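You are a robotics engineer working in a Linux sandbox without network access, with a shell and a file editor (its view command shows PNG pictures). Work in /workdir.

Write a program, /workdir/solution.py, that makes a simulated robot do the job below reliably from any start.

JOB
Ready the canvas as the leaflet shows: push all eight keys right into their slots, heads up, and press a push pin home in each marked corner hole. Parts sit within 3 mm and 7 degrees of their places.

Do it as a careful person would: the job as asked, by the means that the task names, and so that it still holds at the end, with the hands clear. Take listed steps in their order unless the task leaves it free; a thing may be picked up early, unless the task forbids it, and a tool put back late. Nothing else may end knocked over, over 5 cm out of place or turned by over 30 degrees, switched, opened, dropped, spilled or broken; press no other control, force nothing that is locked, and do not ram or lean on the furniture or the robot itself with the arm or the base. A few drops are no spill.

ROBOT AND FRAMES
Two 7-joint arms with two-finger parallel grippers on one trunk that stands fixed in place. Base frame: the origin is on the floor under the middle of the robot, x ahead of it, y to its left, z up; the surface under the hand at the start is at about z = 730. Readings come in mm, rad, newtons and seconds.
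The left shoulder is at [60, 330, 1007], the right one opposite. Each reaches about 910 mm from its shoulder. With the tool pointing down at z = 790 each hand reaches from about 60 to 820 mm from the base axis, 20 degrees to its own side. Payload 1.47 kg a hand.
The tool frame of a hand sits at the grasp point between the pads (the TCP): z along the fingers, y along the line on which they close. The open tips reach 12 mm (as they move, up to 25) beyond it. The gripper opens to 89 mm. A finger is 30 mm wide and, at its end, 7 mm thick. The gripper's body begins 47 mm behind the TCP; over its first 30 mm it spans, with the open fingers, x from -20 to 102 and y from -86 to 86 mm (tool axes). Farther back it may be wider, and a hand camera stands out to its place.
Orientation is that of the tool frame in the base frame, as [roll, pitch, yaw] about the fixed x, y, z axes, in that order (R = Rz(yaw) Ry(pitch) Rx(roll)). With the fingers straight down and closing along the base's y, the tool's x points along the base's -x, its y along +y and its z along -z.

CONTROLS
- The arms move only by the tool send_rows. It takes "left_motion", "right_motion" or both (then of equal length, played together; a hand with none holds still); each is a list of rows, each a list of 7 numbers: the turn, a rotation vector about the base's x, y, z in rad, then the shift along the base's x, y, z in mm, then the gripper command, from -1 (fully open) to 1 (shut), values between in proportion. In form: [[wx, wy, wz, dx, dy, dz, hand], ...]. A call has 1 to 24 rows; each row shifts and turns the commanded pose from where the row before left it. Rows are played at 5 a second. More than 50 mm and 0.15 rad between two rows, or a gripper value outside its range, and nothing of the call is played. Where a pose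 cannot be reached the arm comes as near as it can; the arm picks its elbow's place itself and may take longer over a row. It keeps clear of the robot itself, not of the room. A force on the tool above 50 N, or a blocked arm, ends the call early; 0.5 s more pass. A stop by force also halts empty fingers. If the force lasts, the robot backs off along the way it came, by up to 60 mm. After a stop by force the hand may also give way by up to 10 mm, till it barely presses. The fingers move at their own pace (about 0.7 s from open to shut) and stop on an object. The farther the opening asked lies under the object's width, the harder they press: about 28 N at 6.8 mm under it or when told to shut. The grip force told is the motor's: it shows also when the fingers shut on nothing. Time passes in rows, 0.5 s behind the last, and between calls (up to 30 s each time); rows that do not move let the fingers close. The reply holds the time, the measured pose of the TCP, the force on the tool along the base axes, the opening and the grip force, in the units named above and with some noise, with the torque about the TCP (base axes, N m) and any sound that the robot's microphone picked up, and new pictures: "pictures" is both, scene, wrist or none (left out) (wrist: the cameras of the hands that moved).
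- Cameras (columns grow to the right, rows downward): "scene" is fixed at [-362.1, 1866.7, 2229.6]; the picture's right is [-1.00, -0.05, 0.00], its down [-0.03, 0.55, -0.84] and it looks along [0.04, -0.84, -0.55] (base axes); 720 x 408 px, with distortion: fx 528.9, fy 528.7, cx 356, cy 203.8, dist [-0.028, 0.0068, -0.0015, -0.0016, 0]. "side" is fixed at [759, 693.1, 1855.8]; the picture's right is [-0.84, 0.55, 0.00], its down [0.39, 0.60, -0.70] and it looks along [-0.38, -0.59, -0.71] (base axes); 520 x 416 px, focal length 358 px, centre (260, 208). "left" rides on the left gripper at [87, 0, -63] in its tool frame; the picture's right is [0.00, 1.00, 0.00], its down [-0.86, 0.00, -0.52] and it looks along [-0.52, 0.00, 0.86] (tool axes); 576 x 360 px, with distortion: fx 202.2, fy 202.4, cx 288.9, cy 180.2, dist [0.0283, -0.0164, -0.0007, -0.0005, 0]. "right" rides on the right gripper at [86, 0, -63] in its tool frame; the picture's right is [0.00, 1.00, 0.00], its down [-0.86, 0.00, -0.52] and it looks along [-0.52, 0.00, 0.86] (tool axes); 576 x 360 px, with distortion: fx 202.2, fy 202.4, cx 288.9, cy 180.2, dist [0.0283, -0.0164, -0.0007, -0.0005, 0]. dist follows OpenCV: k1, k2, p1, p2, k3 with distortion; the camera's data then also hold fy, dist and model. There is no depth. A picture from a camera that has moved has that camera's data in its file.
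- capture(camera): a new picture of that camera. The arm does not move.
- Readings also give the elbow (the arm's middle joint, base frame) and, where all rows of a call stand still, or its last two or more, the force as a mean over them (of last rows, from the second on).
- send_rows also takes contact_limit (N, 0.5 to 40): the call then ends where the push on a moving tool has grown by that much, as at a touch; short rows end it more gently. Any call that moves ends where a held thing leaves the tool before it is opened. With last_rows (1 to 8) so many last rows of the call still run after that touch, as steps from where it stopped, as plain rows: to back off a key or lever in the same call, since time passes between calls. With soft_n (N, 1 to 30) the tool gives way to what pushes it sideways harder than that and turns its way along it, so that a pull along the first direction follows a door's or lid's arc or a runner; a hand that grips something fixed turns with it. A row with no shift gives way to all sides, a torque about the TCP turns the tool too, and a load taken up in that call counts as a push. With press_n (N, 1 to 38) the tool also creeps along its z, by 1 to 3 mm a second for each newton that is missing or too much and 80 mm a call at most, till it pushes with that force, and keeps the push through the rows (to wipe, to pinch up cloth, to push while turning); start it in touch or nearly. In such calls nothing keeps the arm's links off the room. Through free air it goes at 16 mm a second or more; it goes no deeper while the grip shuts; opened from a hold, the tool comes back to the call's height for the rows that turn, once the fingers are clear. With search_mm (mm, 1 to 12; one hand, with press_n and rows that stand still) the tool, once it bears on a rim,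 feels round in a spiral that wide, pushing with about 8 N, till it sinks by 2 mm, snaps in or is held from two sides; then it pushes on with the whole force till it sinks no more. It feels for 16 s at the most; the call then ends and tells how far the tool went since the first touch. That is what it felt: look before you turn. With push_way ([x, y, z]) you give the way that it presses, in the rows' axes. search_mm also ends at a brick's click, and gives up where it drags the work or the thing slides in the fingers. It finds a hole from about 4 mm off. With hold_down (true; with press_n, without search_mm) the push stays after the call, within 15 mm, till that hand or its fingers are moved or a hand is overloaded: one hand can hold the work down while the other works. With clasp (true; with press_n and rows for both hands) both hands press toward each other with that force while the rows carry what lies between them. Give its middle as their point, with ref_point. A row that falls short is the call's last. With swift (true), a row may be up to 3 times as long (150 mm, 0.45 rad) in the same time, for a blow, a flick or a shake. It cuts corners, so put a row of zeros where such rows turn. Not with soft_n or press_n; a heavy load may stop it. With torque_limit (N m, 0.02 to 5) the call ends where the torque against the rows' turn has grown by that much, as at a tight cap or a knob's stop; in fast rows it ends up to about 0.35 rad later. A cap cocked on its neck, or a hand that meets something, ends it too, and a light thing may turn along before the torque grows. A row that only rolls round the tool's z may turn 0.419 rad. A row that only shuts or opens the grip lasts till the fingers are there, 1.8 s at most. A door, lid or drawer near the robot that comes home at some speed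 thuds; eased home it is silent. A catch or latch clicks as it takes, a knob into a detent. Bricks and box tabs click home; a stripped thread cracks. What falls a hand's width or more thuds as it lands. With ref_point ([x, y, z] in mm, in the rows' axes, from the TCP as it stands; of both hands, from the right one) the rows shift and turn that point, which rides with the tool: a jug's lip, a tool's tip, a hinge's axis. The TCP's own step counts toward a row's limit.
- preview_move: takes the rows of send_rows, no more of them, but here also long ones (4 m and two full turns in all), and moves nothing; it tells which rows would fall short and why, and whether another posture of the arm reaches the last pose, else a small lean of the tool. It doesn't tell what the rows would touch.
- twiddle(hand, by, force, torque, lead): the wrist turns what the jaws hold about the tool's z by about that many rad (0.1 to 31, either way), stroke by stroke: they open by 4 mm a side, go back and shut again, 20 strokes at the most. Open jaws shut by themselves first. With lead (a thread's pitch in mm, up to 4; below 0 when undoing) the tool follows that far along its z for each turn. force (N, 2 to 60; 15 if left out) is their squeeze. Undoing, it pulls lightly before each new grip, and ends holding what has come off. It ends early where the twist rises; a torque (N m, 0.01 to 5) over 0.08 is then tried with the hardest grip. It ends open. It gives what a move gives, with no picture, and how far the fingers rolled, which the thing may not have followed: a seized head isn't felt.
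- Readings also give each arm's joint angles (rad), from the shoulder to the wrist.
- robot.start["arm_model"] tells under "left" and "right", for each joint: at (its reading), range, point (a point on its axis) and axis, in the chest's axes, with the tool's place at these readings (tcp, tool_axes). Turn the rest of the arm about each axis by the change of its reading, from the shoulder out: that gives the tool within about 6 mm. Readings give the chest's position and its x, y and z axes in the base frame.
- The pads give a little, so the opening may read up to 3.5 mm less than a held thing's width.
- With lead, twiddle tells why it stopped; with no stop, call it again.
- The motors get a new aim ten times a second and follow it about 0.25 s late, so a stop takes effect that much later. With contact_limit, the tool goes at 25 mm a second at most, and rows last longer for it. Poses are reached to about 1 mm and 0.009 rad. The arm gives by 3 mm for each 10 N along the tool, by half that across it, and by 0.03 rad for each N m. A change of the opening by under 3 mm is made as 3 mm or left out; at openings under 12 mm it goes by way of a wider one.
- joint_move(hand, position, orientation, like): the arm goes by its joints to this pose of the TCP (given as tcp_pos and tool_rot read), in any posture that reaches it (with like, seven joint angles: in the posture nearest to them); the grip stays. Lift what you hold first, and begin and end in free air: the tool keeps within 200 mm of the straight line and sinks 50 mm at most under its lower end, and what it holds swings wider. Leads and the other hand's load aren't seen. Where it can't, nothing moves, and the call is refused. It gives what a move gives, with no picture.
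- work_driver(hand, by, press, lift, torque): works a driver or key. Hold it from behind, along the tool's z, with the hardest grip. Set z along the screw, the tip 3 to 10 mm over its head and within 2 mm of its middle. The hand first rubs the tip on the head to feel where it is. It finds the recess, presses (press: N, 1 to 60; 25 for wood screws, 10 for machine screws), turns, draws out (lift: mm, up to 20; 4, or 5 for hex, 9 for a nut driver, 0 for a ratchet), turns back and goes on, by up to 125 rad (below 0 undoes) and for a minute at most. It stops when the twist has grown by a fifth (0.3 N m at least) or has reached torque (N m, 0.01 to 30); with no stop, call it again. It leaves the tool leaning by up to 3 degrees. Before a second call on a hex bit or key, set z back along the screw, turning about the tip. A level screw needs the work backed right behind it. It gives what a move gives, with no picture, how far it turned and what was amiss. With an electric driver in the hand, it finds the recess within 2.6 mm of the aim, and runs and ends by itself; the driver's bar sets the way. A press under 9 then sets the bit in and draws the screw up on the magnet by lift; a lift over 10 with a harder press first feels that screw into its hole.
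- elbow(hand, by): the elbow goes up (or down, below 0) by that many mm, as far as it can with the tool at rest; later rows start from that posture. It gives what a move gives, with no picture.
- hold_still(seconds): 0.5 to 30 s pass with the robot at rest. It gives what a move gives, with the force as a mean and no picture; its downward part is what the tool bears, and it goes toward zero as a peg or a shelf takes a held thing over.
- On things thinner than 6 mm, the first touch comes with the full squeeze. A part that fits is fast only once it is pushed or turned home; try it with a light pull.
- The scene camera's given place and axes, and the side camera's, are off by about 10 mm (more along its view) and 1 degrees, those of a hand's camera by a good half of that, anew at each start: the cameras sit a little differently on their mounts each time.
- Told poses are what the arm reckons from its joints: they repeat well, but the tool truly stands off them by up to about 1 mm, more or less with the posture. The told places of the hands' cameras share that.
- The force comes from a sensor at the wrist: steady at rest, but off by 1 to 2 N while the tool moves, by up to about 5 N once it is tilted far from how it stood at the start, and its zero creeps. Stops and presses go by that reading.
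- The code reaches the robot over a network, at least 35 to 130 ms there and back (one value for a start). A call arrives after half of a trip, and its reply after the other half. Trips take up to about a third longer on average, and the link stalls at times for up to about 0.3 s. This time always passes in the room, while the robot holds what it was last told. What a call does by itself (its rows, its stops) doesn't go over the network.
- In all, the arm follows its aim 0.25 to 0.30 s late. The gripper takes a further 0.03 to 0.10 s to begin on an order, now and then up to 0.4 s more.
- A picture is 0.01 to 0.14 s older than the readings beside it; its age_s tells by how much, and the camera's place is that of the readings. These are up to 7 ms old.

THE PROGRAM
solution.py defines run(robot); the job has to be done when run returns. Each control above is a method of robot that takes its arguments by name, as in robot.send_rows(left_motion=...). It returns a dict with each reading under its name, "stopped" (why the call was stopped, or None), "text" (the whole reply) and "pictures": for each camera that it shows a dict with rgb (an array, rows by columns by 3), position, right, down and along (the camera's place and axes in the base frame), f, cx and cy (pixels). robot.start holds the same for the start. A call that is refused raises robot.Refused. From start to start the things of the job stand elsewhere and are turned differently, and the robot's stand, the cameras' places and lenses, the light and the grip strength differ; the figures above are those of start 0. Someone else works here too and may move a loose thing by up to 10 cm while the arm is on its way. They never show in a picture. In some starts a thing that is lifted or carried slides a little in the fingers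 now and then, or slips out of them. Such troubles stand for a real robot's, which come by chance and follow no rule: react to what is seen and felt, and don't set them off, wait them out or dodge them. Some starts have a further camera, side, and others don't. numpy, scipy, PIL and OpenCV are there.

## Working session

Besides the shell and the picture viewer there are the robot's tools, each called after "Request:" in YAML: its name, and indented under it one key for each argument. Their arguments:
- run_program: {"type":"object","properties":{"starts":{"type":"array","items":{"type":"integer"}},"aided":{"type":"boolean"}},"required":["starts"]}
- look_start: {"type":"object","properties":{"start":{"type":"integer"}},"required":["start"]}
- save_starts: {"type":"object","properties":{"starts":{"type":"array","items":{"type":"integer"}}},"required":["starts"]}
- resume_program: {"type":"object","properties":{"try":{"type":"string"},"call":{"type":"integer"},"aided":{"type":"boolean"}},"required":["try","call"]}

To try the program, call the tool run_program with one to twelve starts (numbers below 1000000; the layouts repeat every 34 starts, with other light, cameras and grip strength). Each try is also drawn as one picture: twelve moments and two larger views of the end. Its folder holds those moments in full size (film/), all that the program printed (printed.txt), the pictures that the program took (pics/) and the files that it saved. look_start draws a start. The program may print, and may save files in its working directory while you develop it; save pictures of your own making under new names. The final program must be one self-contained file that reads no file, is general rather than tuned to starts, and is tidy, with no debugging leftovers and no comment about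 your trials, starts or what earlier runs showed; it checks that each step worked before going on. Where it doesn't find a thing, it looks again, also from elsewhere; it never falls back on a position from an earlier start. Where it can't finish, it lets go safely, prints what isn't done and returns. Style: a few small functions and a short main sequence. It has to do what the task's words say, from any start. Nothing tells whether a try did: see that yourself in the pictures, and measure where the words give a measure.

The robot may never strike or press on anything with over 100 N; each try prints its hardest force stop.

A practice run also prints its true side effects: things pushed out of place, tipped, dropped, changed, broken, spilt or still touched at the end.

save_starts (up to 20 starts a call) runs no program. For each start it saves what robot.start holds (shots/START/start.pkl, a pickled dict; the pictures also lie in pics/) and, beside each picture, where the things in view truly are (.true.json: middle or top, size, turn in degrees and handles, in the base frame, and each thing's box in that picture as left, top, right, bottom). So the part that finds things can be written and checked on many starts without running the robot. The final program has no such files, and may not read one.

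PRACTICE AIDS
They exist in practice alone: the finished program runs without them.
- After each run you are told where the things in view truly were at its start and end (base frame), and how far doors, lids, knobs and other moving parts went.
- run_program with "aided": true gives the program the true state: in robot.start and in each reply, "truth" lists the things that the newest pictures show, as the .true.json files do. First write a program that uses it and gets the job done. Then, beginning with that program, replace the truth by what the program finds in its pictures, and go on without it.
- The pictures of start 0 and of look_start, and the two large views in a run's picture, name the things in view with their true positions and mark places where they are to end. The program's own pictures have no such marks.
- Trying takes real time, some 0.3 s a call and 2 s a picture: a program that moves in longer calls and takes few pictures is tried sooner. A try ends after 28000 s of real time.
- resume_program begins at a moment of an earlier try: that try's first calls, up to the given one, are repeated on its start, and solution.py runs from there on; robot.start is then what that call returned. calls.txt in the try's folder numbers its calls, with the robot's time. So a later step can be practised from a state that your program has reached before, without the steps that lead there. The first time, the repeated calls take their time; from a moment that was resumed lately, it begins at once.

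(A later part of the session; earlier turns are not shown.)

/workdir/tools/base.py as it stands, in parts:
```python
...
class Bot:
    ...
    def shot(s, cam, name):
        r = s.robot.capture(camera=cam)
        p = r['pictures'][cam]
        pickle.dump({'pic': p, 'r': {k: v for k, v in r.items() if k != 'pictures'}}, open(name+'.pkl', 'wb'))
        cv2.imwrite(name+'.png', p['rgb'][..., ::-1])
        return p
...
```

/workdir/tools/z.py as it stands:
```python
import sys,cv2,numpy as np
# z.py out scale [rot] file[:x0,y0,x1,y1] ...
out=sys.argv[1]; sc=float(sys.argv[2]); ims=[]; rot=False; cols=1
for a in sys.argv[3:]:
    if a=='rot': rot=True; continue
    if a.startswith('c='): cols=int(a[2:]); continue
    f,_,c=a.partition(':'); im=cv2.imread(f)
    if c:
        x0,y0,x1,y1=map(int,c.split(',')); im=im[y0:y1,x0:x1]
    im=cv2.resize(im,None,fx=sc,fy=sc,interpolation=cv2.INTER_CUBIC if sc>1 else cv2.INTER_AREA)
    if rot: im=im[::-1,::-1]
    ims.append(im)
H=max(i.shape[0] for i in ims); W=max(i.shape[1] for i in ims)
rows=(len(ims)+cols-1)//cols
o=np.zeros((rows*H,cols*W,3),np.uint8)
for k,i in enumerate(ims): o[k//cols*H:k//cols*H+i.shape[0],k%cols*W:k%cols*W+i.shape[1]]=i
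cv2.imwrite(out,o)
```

```bash
cd /workdir/runs/005_start20; head -c 6500 printed.txt | cut -c1-1800; python3 ../../tools/z.py ../../view/a.png 0.8 rot c=4 r*.png
```

```text
{'stopped': None, 'text': 'right hand would fall short: row 1, 2, 3 (row 1: the arm is stretched; short by 194.0 mm and 0.0 rad; another posture of the arm reaches the last pose)', 'right hand would fall short': 'row 1, 2, 3 (row 1: the arm is stretched; short by 194.0 mm and 0.0 rad; another posture of the arm reaches the last pose)', 'truth': [{'name': 'canvas key', 'centre': [351.0, 233.0, 748.0], 'size': [66.0, 16.0, 15.0], 'yaw': -94.0, 'tilt': 0, 'foot_top_z': [741.0, 755.0]}, {'name': 'canvas key', 'centre': [351.0, -193.0, 748.0], 'size': [66.0, 16.0, 15.0], 'yaw': 93.0, 'tilt': 0, 'foot_top_z': [741.0, 755.0]}, {'name': 'canvas key', 'centre': [409.0, 251.0, 748.0], 'size': [66.0, 16.0, 15.0], 'yaw': 98.0, 'tilt': 0, 'foot_top_z': [741.0, 755.0]}, {'name': 'canvas key', 'centre': [404.0, -193.0, 748.0], 'size': [66.0, 16.0, 15.0], 'yaw': 88.0, 'tilt': 0, 'foot_top_z': [741.0, 755.0]}, {'name': 'canvas key', 'centre': [461.0, 233.0, 748.0], 'size': [66.0, 16.0, 15.0], 'yaw': -94.0, 'tilt': 0, 'foot_top_z': [741.0, 755.0]}, {'name': 'canvas key', 'centre': [461.0, -193.0, 748.0], 'size': [66.0, 16.0, 15.0], 'yaw': 93.0, 'tilt': 0, 'foot_top_z': [741.0, 755.0]}, {'name': 'canvas key', 'centre': [514.0, 233.0, 748.0], 'size': [66.0, 16.0, 15.0], 'yaw': -85.0, 'tilt': 0, 'foot_top_z': [741.0, 755.0]}, {'name': 'canvas key', 'centre': [520.0, -196.0, 748.0], 'size': [66.0, 16.0, 15.0], 'yaw': 34.0, 'tilt': 0, 'foot_top_z': [741.0, 755.0]}, {'name': 'push pin', 'centre': [325.0, 105.0, 764.0], 'size': [22.0, 22.0, 40.0], 'yaw': -90.0, 'tilt': 0, 'foot_top_z': [744.0, 784.0]}, {'name': 'push pin',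 'centre': [325.0, 50.0, 764.0], 'size': [22.0, 22.0, 40.0], 'yaw': -90.0, 'tilt': 0, 'foot_top_z': [744.0, 784.0]}, {'name': 'push pin', 'centre': [325.0, -10.0, 764.0], 'siz
0 right [507.0, 20.6, 903.5] [3.14, 0.002, -3.142] F [0.0, -0.2, 0.4] T [0.05, 0.0, 0.0] w 88.8 0.0 q [0.833, 0.389, -0.194, 1.726, 0.086, 1.033, -2.532] t 4.5
1 right [529.6, 19.5, 878.0] [-3.14, -0.351, -3.14] F [0.0, -0.9, 0.1] T [0.12, -0.01, -0.04] w 88.8 0.1 q [0.665, 0.745, -0.157, 1.208, 0.281, 1.506, -2.674] t 6.0
2 right [409.9, 19.6, 869.0] [-3.138, 0.264, -3.14] F [-0.3, 0.5, 0.1] T [-0.07, -0.03, -0.02] w 88.8 0.1 q [1.075, 0.117, -0.237, 2.264, -0.3, 0.609, -2.068] t 7.7
3 right [499.2, 1.8, 903.7] [3.138, -0.005, 2.354] F [0.0, -0.1, 0.2] T [0.02, 0.0, 0.01] w 88.8 0.0 q [0.949, 0.34, -0.342, 1.81, 0.14, 1.011, -1.805] t 9.7
4 right [534.3, -34.8, 818.9] [-3.142, 0.001, 2.358] F [-0.7, 0.0, 0.5] T [0.02, -0.12, 0.01] w 88.8 0.0 q [0.838, 0.494, -0.312, 1.85, 0.195, 0.827, -1.93] t 11.0
5 right [481.0, -7.8, 904.8] [3.142, -0.002, 1.566] F [-0.1, 0.1, 0.3] T [0.0, -0.01, 0.0] w 88.8 0.0 q [1.087, 0.29, -0.475, 1.895, 0.159, 0.993, -1.023] t 12.9
6 right [479.3, -30.0, 876.6] [3.14, -0.344, 1.574] F [0.0, -0.7, -1.5] T [0.16, 0.0, 0.0] w 88.8 0.1 q [0.925, 0.183, -0.401, 2.164, 0.578, 0.712, -1.463] t 14.2
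7 right [480.5, 89.5, 870.0] [3.136, 0.26, 1.565] F [0.1, 0.0, 1.1] T [0.03, -0.01, -0.01] w 88.8 0.0 q [1.159, 0.717, -0.449, 1.353, 0.106, 1.311, -0.819] t 15.9
8 right [460.1, 1.1, 902.8] [-3.133, 0.002, 0.792] F [-0.2, 0.1, 0.2] T [0.0, -0.02, 0.0] w 88.8 0.0 q [1.281, 0.283, -0.642, 1.939, 0.213, 0.988, -0.255] t 18.0
9 right [425.8, -35.2, 820.4] [3.138, -0.007, 0.784] F [-0.4, -0.3, 0.2] T [0.05, -0.07, 0.0] w 88.8 0.1 q [1.279, 0.265, -0.606, 2.229, 0.23, 0.698, -0.271] t 19.3
10 right [453.1, 20.0, 902.9] [-3.138, 0.009, -0.003] F [-0.1, -0.1, 0.2] T [0.02, -0.03, 0.0] w 88.8 0.0 q [1.398, 0.333, -0.744, 1.904, 0.274, 1.011, 0.536] t 21.2
11 right [429.3, 21.4, 878.0] [3.14, -0.356, 0.003] F [-0.2, 1.0, 0.1] T [-0.13, -0.01, -0.05] w 88.8 0.1 q [1.716, 0.185, -0.899, 2.267, -0.237, 0.532, 1.03] t 22.6
12 right [549.9, 19.9, 869.1] [-3.14, 0.264, 0.005] F [-0.1, -0.6, 0.3] T [0.08, -0.02, -0.01] w 88.8 0.1 q [0.904, 0.812, -0.548, 1.216, 0.506, 1.471, 0.332] t 24.4
13 right [461.0, 38.2, 903.8] [-3.142, -0.002, -0.791] F [-0.7, -0.4, 0.3] T [0.06, -0.1, 0.0] w 88.8 0.0 q [1.478, 0.435, -0.845, 1.822, 0.37, 1.051, 1.281] t 26.4
14 right [426.4, 74.1, 818.1] [3.138, 0.002, -0.789] F [0.0, -0.3, 0.2] T [0.04, -0.03, 0.01] w 88.8 0.1 q [1.478, 0.562, -0.723, 1.89, 0.48, 0.873, 1.302] t 27.7
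15 right [479.0, 47.9, 904.2] [-3.14, 0.004, -1.567] F [-0.6, -0.5, -0.3] T [0.06, -0.1, -0.01] w 88.8 0.0 q [1.51, 0.56, -0.948, 1.724, 0.503, 1.117, 1.976] t 29.6
16 right [480.6, 70.0, 878.2] [-3.138, -0.353, -1.572] F [-0.1, 0.3, 1.5] T [0.05, -0.02, 0.01] w 88.8 0.1 q [1.417, 0.874, -0.894, 1.312, 0.367, 1.445, 2.145] t 31.1
17 right [478.9, -49.5, 868.6] [3.14, 0.264, -1.573] F [-0.2, -0.4, -0.6] T [0.08, -0.03, 0.0] w 88.8 0.1 q [1.442, 0.29, -0.965, 2.155, 0.677, 0.803, 1.607] t 32.9
 right [401.5, -301.7, 1001.2] [3.136, 0.267, 3.142] F [0.3, 0.9, 0.2] T [-0.14, 0.05, -0.04] w 88.8 0.1 q [1.234, -1.103, -0.803, 2.536, -0.89, 1.368, -2.309] t 41.1
0 left [507.4, 19.8, 903.9] [-3.14, -0.002, -3.14] F [0.6, -0.7, -0.1] T [0.07, 0.09, 0.0] w 88.8 0.0 q [2.843, -0.555, -2.065, 1.808, -0.541, 1.112, -2.171] t 45.6
1 left [409.8, 21.0, 868.7] [3.14, 0.264, -3.142] F [1.0, -0.2, 0.1] T [0.02, 0.16, 0.01] w 88.8 0.1 q [2.637, -0.105, -1.859, 2.365, -0.504, 0.614, -1.977] t 47.1
2 left [499.9, 38.3, 904.3] [-3.142, 0.002, -2.358] F [-0.2, -0.6, -0.1] T [0.08, -0.03, -0.01] w 88.8 0.1 q [2.805, -0.459, -2.091, 1.89, -0.457, 1.059, -1.456] t 49.0
3 left [479.9, 47.7, 903.7] [-3.141, 0.002, -1.566] F [0.0, 0.0, 0.0] T [0.01, -0.01, 0.0] w 88.8 0.0 q [2.747, -0.363, -2.065, 1.988, -0.38, 1.011, -0.702] t 51.0
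4 left [479.8, -40.5, 872.2] [3.14, 0.236, -1.573] F [0.1, -0.1, 0.0] T [0.02, 0.01, 0.0] w 88.8 0.0 q [3.061, -1.164, -1.663, 1.499, -1.199, 1.747, -0.185] t 52.5
5 left [461.5, 39.5, 904.7] [-3.14, -0.002, -0.78] F [-0.3, -0.2, -0.1] T [0.03, -
```

View /workdir/view/a.png

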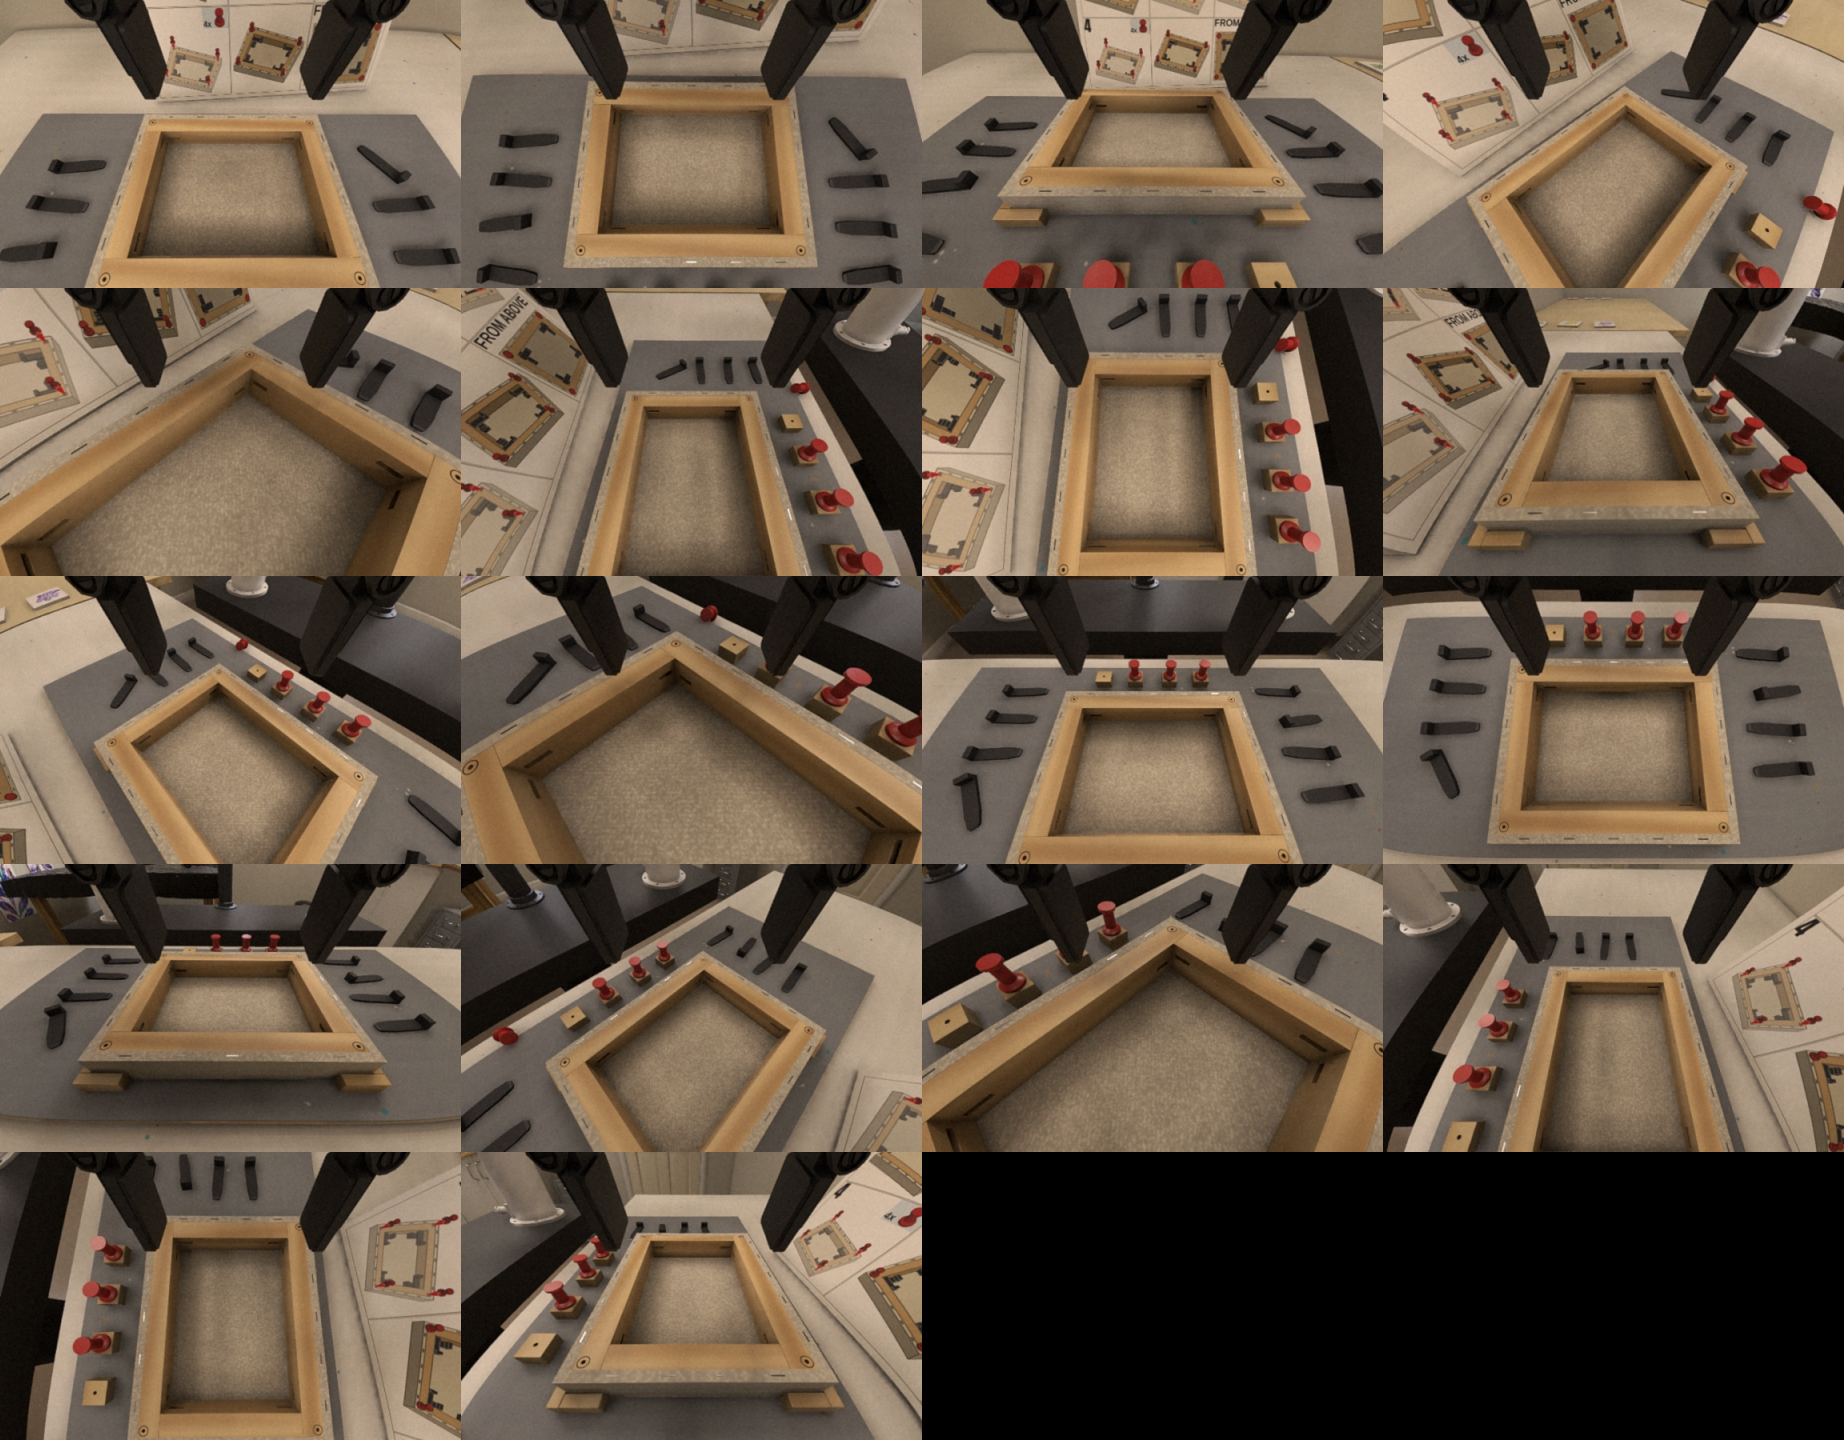

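```bash
cd /workdir; cat > tools/geo.py <<'E'
import numpy as np, cv2, pickle, glob
from scipy.spatial.transform import Rotation as Rot
from scipy.optimize import least_squares
from scipy.ndimage import map_coordinates, gaussian_filter
class View:
    def __init__(s,f,h):
        d=pickle.load(open(f,'rb')); p=d['pic']; r=d['r']; s.r=r; s.p=p; s.h=h; s.f=f
        s.rgb=p['rgb']; s.R0=np.array([p['right'],p['down'],p['along']]).T; s.c0=np.array(p['position'],float)
        s.tp=np.array(r[h+'_tcp_pos']); s.tR=Rot.from_euler('xyz',r[h+'_tool_rot']).as_matrix()
        s.set(np.zeros(6))
    def set(s,x):
        s.R=s.R0@Rot.from_rotvec(x[:3]).as_matrix(); s.c=s.c0+s.R0@x[3:6]
    def proj(s,P):
        q=(np.asarray(P,float)-s.c)@s.R; x=q[...,0]/q[...,2]; y=q[...,1]/q[...,2]; k1,k2,p1,p2,k3=s.p.get('dist',np.zeros(5))
        r=x*x+y*y; g=1+r*(k1+r*(k2+r*k3))
        return np.stack([s.p['f']*(x*g+2*p1*x*y+p2*(r+2*x*x))+s.p['cx'], s.p.get('fy',s.p['f'])*(y*g+p1*(r+2*y*y)+2*p2*x*y)+s.p['cy']],-1)
    def warp(s,o,u,v,nu,nv,interp=cv2.INTER_CUBIC):
        P=np.array(o,float)+np.arange(nu)[None,:,None]*np.array(u,float)+np.arange(nv)[:,None,None]*np.array(v,float)
        q=s.proj(P).astype(np.float32); return cv2.remap(s.rgb,q[...,0],q[...,1],interp)
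def ring(v,P,span=14,res=0.25):
    n=int(2*span/res)+1
    q=v.proj(P)
    if not(12<q[0]<564 and 8<q[1]<352): return None
    im=v.warp(P-np.array([span,span,0]),[res,0,0],[0,res,0],n,n).astype(np.float32).mean(2)
    g=np.arange(-26,27)*res; r=np.hypot(*np.meshgrid(g,g))
    t=-(np.exp(-((r-4.6)/.8)**2)+1.5*np.exp(-(r/1.6)**4)).astype(np.float32)
    m=cv2.matchTemplate(im,t,cv2.TM_CCOEFF_NORMED); _,sc,_,(x,y)=cv2.minMaxLoc(m)
    if sc<.5 or min(x,y)<1 or max(x,y)>=len(m)-1: return None
    dx=.5*(m[y,x-1]-m[y,x+1])/(m[y,x-1]+m[y,x+1]-2*m[y,x]); dy=.5*(m[y-1,x]-m[y+1,x])/(m[y-1,x]+m[y+1,x]-2*m[y,x])
    return v.proj(P+np.array([(x+dx+26)*res-span,(y+dy+26)*res-span,0])),sc
def ba(vs,H,x0=None,verbose=True,fix=False):
    x=np.zeros(6) if x0 is None else x0; H=H.copy()
    for it in range(3):
        obs=[(v,i,r) for v in vs for i in range(4) if (r:=ring(v,H[i],14 if it==0 else 9)) is not None]
        def res(z):
            for v in vs: v.set(z[:6])
            h=H if fix else z[6:].reshape(4,3)
            return np.concatenate([v.proj(h[i])-r[0] for v,i,r in obs]+[z[:3]*1,z[3:6]*.01])
        s=least_squares(res,np.r_[x,H.ravel()],loss='soft_l1',f_scale=.3,x_scale=np.r_[[.005]*3,[1]*15]); x=s.x[:6]; e=res(s.x)
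        if not fix: H=s.x[6:].reshape(4,3)
    if verbose: print(len(obs),'rms',e.std(),'rot deg',np.degrees(x[:3]).round(2),'t',x[3:].round(2),'score',np.mean([o[2][1] for o in obs])); print(H.round(2))
    return x,H,obs,e
E
cat > tools/m1.py <<'E'
from geo import *
np.set_printoptions(suppress=True,linewidth=150)
H0=np.array([[480+a*85,20+b*110,777.] for a in (1,-1) for b in (1,-1)])
cal={}
for h in ('right','left'):
    vs=[View(f,h) for f in sorted(glob.glob(f'/workdir/runs/005_start20/{h[0]}??.pkl'))]
    v=vs[0]; print('cam in tool',v.tR.T@(v.c0-v.tp),(v.tR.T@v.R0).round(4))
    print('spread',np.std([v.tR.T@(v.c0-v.tp) for v in vs],0), np.std([v.tR.T@v.R0 for v in vs],0).max())
    x,H,obs,e=ba(vs,H0); cal[h]=(x,H)
    print('true cam in tool',v.tR.T@(v.c-v.tp))
    for v in vs:
        print(v.f[-7:],[ (i,(v.proj(H[i])-r[0]).round(1).tolist()) for w,i,r in obs if w is v])
pickle.dump(cal,open('/workdir/view/cal20.pkl','wb'))
E
python3 tools/m1.py
```

```text
Traceback (most recent call last):
  File "/workdir/tools/m1.py", line 6, in <module>
    vs=[View(f,h) for f in sorted(glob.glob(f'/workdir/runs/005_start20/{h[0]}??.pkl'))]
        ~~~~^^^^^
  File "/workdir/tools/geo.py", line 9, in __init__
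    s.tp=np.array(r[h+'_tcp_pos']); s.tR=Rot.from_euler('xyz',r[h+'_tool_rot']).as_matrix()
                  ~^^^^^^^^^^^^^^
KeyError: 'right_tcp_pos'
```

```bash
cd /workdir; python3 -c "
import pickle
d=pickle.load(open('runs/005_start20/r03.pkl','rb'))
print({k:(v if k!='truth' else len(v)) for k,v in d['r'].items()}); print({k:v for k,v in d['pic'].items() if k!='rgb'})"
```

```text
{'stopped': None, 'text': 'taken', 'taken': '', 'truth': 15}
{'position': array([438.7,  62.1, 967.3]), 'right': array([0.7078, 0.7065, 0.0029]), 'down': array([ 0.6047, -0.608 ,  0.5144]), 'along': array([ 0.3651, -0.3623, -0.8576]), 'f': 202.2, 'cx': 288.9, 'cy': 180.2, 'fy': 202.4, 'dist': array([ 0.0283, -0.0164, -0.0007, -0.0005,  0.    ]), 'model': 'radial', 'age_s': 0.114}
```

```bash
cd /workdir; python3 - <<'E'
import pickle,numpy as np
from scipy.spatial.transform import Rotation as Rot
np.set_printoptions(suppress=True,linewidth=170,precision=4)
for s in range(0,34,3):
    st=pickle.load(open(f'shots/{s}/start.pkl','rb'))
    for h in ('left','right'):
        p=st['pictures'][h]; R=Rot.from_euler('xyz',st[h+'_tool_rot']).as_matrix()
        print(s,h,R.T@(p['position']-st[h+'_tcp_pos']),R.T@p['along'],R.T@p['right'],p['f'],p['cx'],p['cy'],p['dist'],p['rgb'].shape)
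E
sed -i "s|s.tp=np.array(r\[h+'_tcp_pos'\]); s.tR=Rot.from_euler('xyz',r\[h+'_tool_rot'\]).as_matrix()|s.tR=s.R0@MR.T; s.tp=s.c0-s.tR@np.array([86.3,0,-62.7])|" tools/geo.py
sed -i "s|^class View|MR=np.array([[0,1,0],[-.8568,0,-.5157],[-.5157,0,.8568]]).T\nclass View|" tools/geo.py
sed -i "s|pickle.dump({'pic': p, 'r': {k: v for k, v in r.items() if k != 'pictures'}}|pickle.dump({'pic': p, 'r': {k: v for k, v in {**s.r, **r}.items() if k != 'pictures'}}|" tools/base.py
python3 tools/m1.py
```

```text
0 left [ 86.5998  -0.5607 -62.2998] [-0.5166 -0.0005  0.8562] [-0.0017  1.     -0.0004] 202.2 288.9 180.2 [ 0.0283 -0.0164 -0.0007 -0.0005  0.    ] (360, 576, 3)
0 right [ 85.9001  -0.0626 -63.2   ] [-0.5156  0.0007  0.8569] [-0.0007  1.     -0.0012] 202.2 288.9 180.2 [ 0.0283 -0.0164 -0.0007 -0.0005  0.    ] (360, 576, 3)
3 left [ 87.0998  -0.4103 -61.9002] [-0.5157 -0.0016  0.8568] [-0.0013  1.      0.0011] 202.2 288.9 180.2 [ 0.0283 -0.0164 -0.0007 -0.0005  0.    ] (360, 576, 3)
3 right [ 85.9001  -0.0741 -62.9   ] [-0.5159 -0.001   0.8567] [-0.0005  1.      0.0007] 202.2 288.9 180.2 [ 0.0283 -0.0164 -0.0007 -0.0005  0.    ] (360, 576, 3)
6 left [ 86.3023   0.3904 -62.5007] [-0.5171  0.0035  0.8559] [ 0.0017  1.     -0.0031] 202.2 288.9 180.2 [ 0.0283 -0.0164 -0.0007 -0.0005  0.    ] (360, 576, 3)
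6 right [ 86.7004   0.1993 -63.0999] [-0.5168  0.0028  0.856 ] [ 0.0017  1.     -0.0023] 202.2 288.9 180.2 [ 0.0283 -0.0164 -0.0007 -0.0005  0.    ] (360, 576, 3)
9 left [ 86.501    0.4627 -62.5008] [-0.5172 -0.0002  0.8558] [0.0003 1.     0.0004] 202.2 288.9 180.2 [ 0.0283 -0.0164 -0.0007 -0.0005  0.    ] (360, 576, 3)
9 right [ 86.7277   0.0883 -63.1269] [-0.5179 -0.0003  0.8555] [0.0011 1.     0.001 ] 202.2 288.9 180.2 [ 0.0283 -0.0164 -0.0007 -0.0005  0.    ] (360, 576, 3)
12 left [ 86.7752   0.3856 -62.5735] [-0.5165  0.0012  0.8563] [ 0.0018  1.     -0.0002] 202.2 288.9 180.2 [ 0.0283 -0.0164 -0.0007 -0.0005  0.    ] (360, 576, 3)
12 right [ 86.3999  -0.1886 -63.0999] [-0.5175  0.0032  0.8557] [ 0.0018  1.     -0.0027] 202.2 288.9 180.2 [ 0.0283 -0.0164 -0.0007 -0.0005  0.    ] (360, 576, 3)
15 left [ 85.8741  -0.1842 -62.5729] [-0.5185 -0.0008  0.8551] [-0.0006  1.      0.0005] 202.2 288.9 180.2 [ 0.0283 -0.0164 -0.0007 -0.0005  0.    ] (360, 576, 3)
15 right [ 85.8738   0.264  -63.3715] [-0.5179 -0.0005  0.8555] [0.0001 1.     0.0007] 202.2 288.9 180.2 [ 0.0283 -0.0164 -0.0007 -0.0005  0.    ] (360, 576, 3)
18 left [ 86.176    0.6858 -62.2721] [-0.5182 -0.0026  0.8552] [-0.0009  1.      0.0025] 202.2 288.9 180.2 [ 0.0283 -0.0164 -0.0007 -0.0005  0.    ] (360, 576, 3)
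18 right [ 86.5007   0.3247 -63.3002] [-0.5184 -0.0025  0.8551] [-0.0017  1.      0.0018] 202.2 288.9 180.2 [ 0.0283 -0.0164 -0.0007 -0.0005  0.    ] (360, 576, 3)
21 left [ 85.8     -0.0879 -62.5   ] [-0.5156  0.      0.8569] [0.0003 1.     0.0002] 202.2 288.9 180.2 [ 0.0283 -0.0164 -0.0007 -0.0005  0.    ] (360, 576, 3)
21 right [ 86.3997   0.4136 -63.4003] [-0.5155 -0.0003  0.8569] [-0.0009  1.     -0.0002] 202.2 288.9 180.2 [ 0.0283 -0.0164 -0.0007 -0.0005  0.    ] (360, 576, 3)
24 left [ 86.5999  -0.2723 -62.3998] [-0.5163  0.0017  0.8564] [ 0.0011  1.     -0.0013] 202.2 288.9 180.2 [ 0.0283 -0.0164 -0.0007 -0.0005  0.    ] (360, 576, 3)
24 right [ 85.8999  -0.3607 -63.0999] [-0.5166  0.0016  0.8562] [ 0.0006  1.     -0.0016] 202.2 288.9 180.2 [ 0.0283 -0.0164 -0.0007 -0.0005  0.    ] (360, 576, 3)
27 left [ 86.5997   0.5259 -62.4002] [-0.5176 -0.0018  0.8557] [-0.0024  1.      0.0006] 202.2 288.9 180.2 [ 0.0283 -0.0164 -0.0007 -0.0005  0.    ] (360, 576, 3)
27 right [ 86.4998  -0.3137 -63.4002] [-0.5174 -0.0011  0.8558] [-0.0001  1.      0.0012] 202.2 288.9 180.2 [ 0.0283 -0.0164 -0.0007 -0.0005  0.    ] (360, 576, 3)
30 left [ 86.5996  -0.3634 -62.4999] [-0.5184 -0.0011  0.8552] [-0.0008  1.      0.001 ] 202.2 288.9 180.2 [ 0.0283 -0.0164 -0.0007 -0.0005  0.    ] (360, 576, 3)
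30 right [ 85.9736  -0.2367 -63.0725] [-0.5174 -0.0021  0.8557] [-0.001   1.      0.0019] 202.2 288.9 180.2 [ 0.0283 -0.0164 -0.0007 -0.0005  0.    ] (360, 576, 3)
33 left [ 86.525    0.1495 -62.3274] [-0.5169  0.0005  0.8561] [0.0017 1.     0.0004] 202.2 288.9 180.2 [ 0.0283 -0.0164 -0.0007 -0.0005  0.    ] (360, 576, 3)
33 right [ 86.2736  -0.2002 -63.1728] [-0.5155  0.0008  0.8568] [ 0.0012  1.     -0.0002] 202.2 288.9 180.2 [ 0.0283 -0.0164 -0.0007 -0.0005  0.    ] (360, 576, 3)
cam in tool [ 86.3016073    0.00299906 -62.70121085] [[ 0.     -0.8568 -0.5157]
 [ 1.     -0.     -0.    ]
 [ 0.     -0.5157  0.8568]]
spread [0.00794494 0.00564799 0.0049154 ] 7.223588534965294e-05
37 rms 0.4165424645511907 rot deg [ 0.09 -0.4  -0.01] t [ 3.49 -2.75  4.37] score 0.7966345162005037
[[567.49 132.52 776.72]
 [567.09 -92.19 777.42]
 [393.72 132.73 776.98]
 [393.51 -91.95 777.21]]
true cam in tool [ 86.40671984   3.49434129 -57.54071835]
r00.pkl [(0, [0.2, 0.3]), (1, [0.3, 0.7]), (2, [0.8, -0.5]), (3, [0.2, 0.3])]
r01.pkl [(2, [0.1, -0.0]), (3, [0.1, 0.1])]
r02.pkl [(1, [-0.1, 0.6]), (2, [-1.3, 0.1]), (3, [-0.2, 0.0])]
r03.pkl [(0, [-0.7, -1.1]), (1, [0.2, -0.4]), (3, [-0.4, -0.8])]
r04.pkl [(1, [0.1, -0.3])]
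r05.pkl [(1, [-0.0, 0.2]), (3, [0.2, 0.1])]
r06.pkl []
r07.pkl [(0, [0.8, 0.2]), (2, [1.2, -0.2])]
r08.pkl [(1, [-0.4, 0.1]), (2, [-0.2, 0.2]), (3, [-0.1, 0.0])]
r09.pkl [(3, [0.0, -0.2])]
r10.pkl [(2, [0.4, 0.3]), (3, [0.1, 0.5])]
r11.pkl [(0, [0.4, 0.5]), (1, [-0.1, 0.2])]
r12.pkl [(0, [-1.1, 0.1]), (1, [-0.2, 0.1])]
r13.pkl [(0, [-0.1, -0.4]), (2, [-0.0, -0.0]), (3, [-0.5, -0.0])]
r14.pkl [(2, [-0.8, -0.2])]
r15.pkl [(0, [0.8, -0.1]), (2, [0.5, -0.0])]
r16.pkl [(1, [-0.3, -0.5]), (3, [-0.0, -0.2])]
r17.pkl [(1, [-0.2, -0.2]), (3, [0.3, 0.0])]
cam in tool [ 86.30028979   0.00567857 -62.70037812] [[ 0.0001 -0.8568 -0.5157]
 [ 1.     -0.0001 -0.    ]
 [ 0.0001 -0.5157  0.8568]]
spread [0.00561823 0.00436134 0.00542125] 8.096470083818885e-05
27 rms 0.37445207777629164 rot deg [ 0.16 -0.1   0.63] t [ 2.94 -2.69  0.71] score 0.7259813326376455
[[568.28 130.29 773.33]
 [566.87 -91.58 773.96]
 [396.53 131.17 773.32]
 [395.18 -90.98 774.36]]
true cam in tool [ 88.23565962   2.9484917  -60.70152123]
l00.pkl [(0, [0.2, 0.3]), (1, [0.8, 0.1]), (2, [0.7, 0.2]), (3, [0.1, 0.1])]
l01.pkl [(2, [-0.2, -0.0]), (3, [-0.1, 0.1])]
l02.pkl [(0, [-0.0, -0.0]), (1, [-0.1, -0.3]), (2, [0.3, -0.2])]
l03.pkl [(0, [-0.4, 0.1])]
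l04.pkl [(1, [-1.1, 0.0]), (3, [0.2, 0.0])]
l05.pkl [(0, [-0.1, -0.4]), (2, [0.4, 0.1]), (3, [0.2, -0.1])]
l06.pkl [(0, [-0.5, 0.1]), (1, [-1.8, 0.1]), (2, [0.0, 0.1]), (3, [-0.4, 0.0])]
l07.pkl [(0, [0.5, -0.0]), (1, [0.6, 0.1])]
l08.pkl [(1, [-0.5, -0.1]), (2, [-0.0, 0.0]), (3, [0.0, -0.0])]
l09.pkl [(3, [0.2, -0.3])]
l10.pkl [(0, [-0.6, -0.1]), (2, [0.3, -0.1])]
```

```bash
cd /workdir; cat > tools/m2.py <<'E'
from geo import *
np.set_printoptions(suppress=True,linewidth=150)
cal=pickle.load(open('/workdir/view/cal20.pkl','rb'))
vs=[View(f,'right') for f in sorted(glob.glob(f'/workdir/runs/005_start20/r??.pkl'))]
x,H=cal['right']
for v in vs: v.set(x)
C=H.mean(0); print(C)
def grid(im,res,step=10,o=(0,0)):
    im=im.copy()
    for k in range(-30,31):
        for ax in (0,1):
            p=int(round((k*step-o[ax])/res))
            if 0<=p<im.shape[1-ax]:
                if ax==0: cv2.line(im,(p,0),(p,8),(0,255,255),1); cv2.putText(im,str(k*step),(p-8,20),0,.35,(0,255,255))
                else: cv2.line(im,(0,p),(8,p),(0,255,255),1); cv2.putText(im,str(k*step),(10,p+4),0,.35,(0,255,255))
    return im
res=.25
top=vs[1].warp(C+[110,135,0],[0,-res,0],[-res,0,0],1080,880)
ims=[grid(top,res,10,(-135,-110))]
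# far wall, x=+71.5
def wall(v,o,u): return grid(v.warp(C+o,np.array(u)*res,[0,0,-res],1080,180),res,10,(-135,-5))
ims.append(wall(vs[2],[71.5,135,5],[0,-1,0]))
ims.append(wall(vs[4],[71.5,135,5],[0,-1,0]))
ims.append(wall(vs[4],[135,-97,5],[-1,0,0]))
ims.append(wall(vs[9],[135,-97,5],[-1,0,0]))
cv2.imwrite('/workdir/view/a.png',np.vstack(ims)[...,::-1])
E
python3 tools/m2.py
```

```text
[480.45109632  20.2785699  777.08259705]
```

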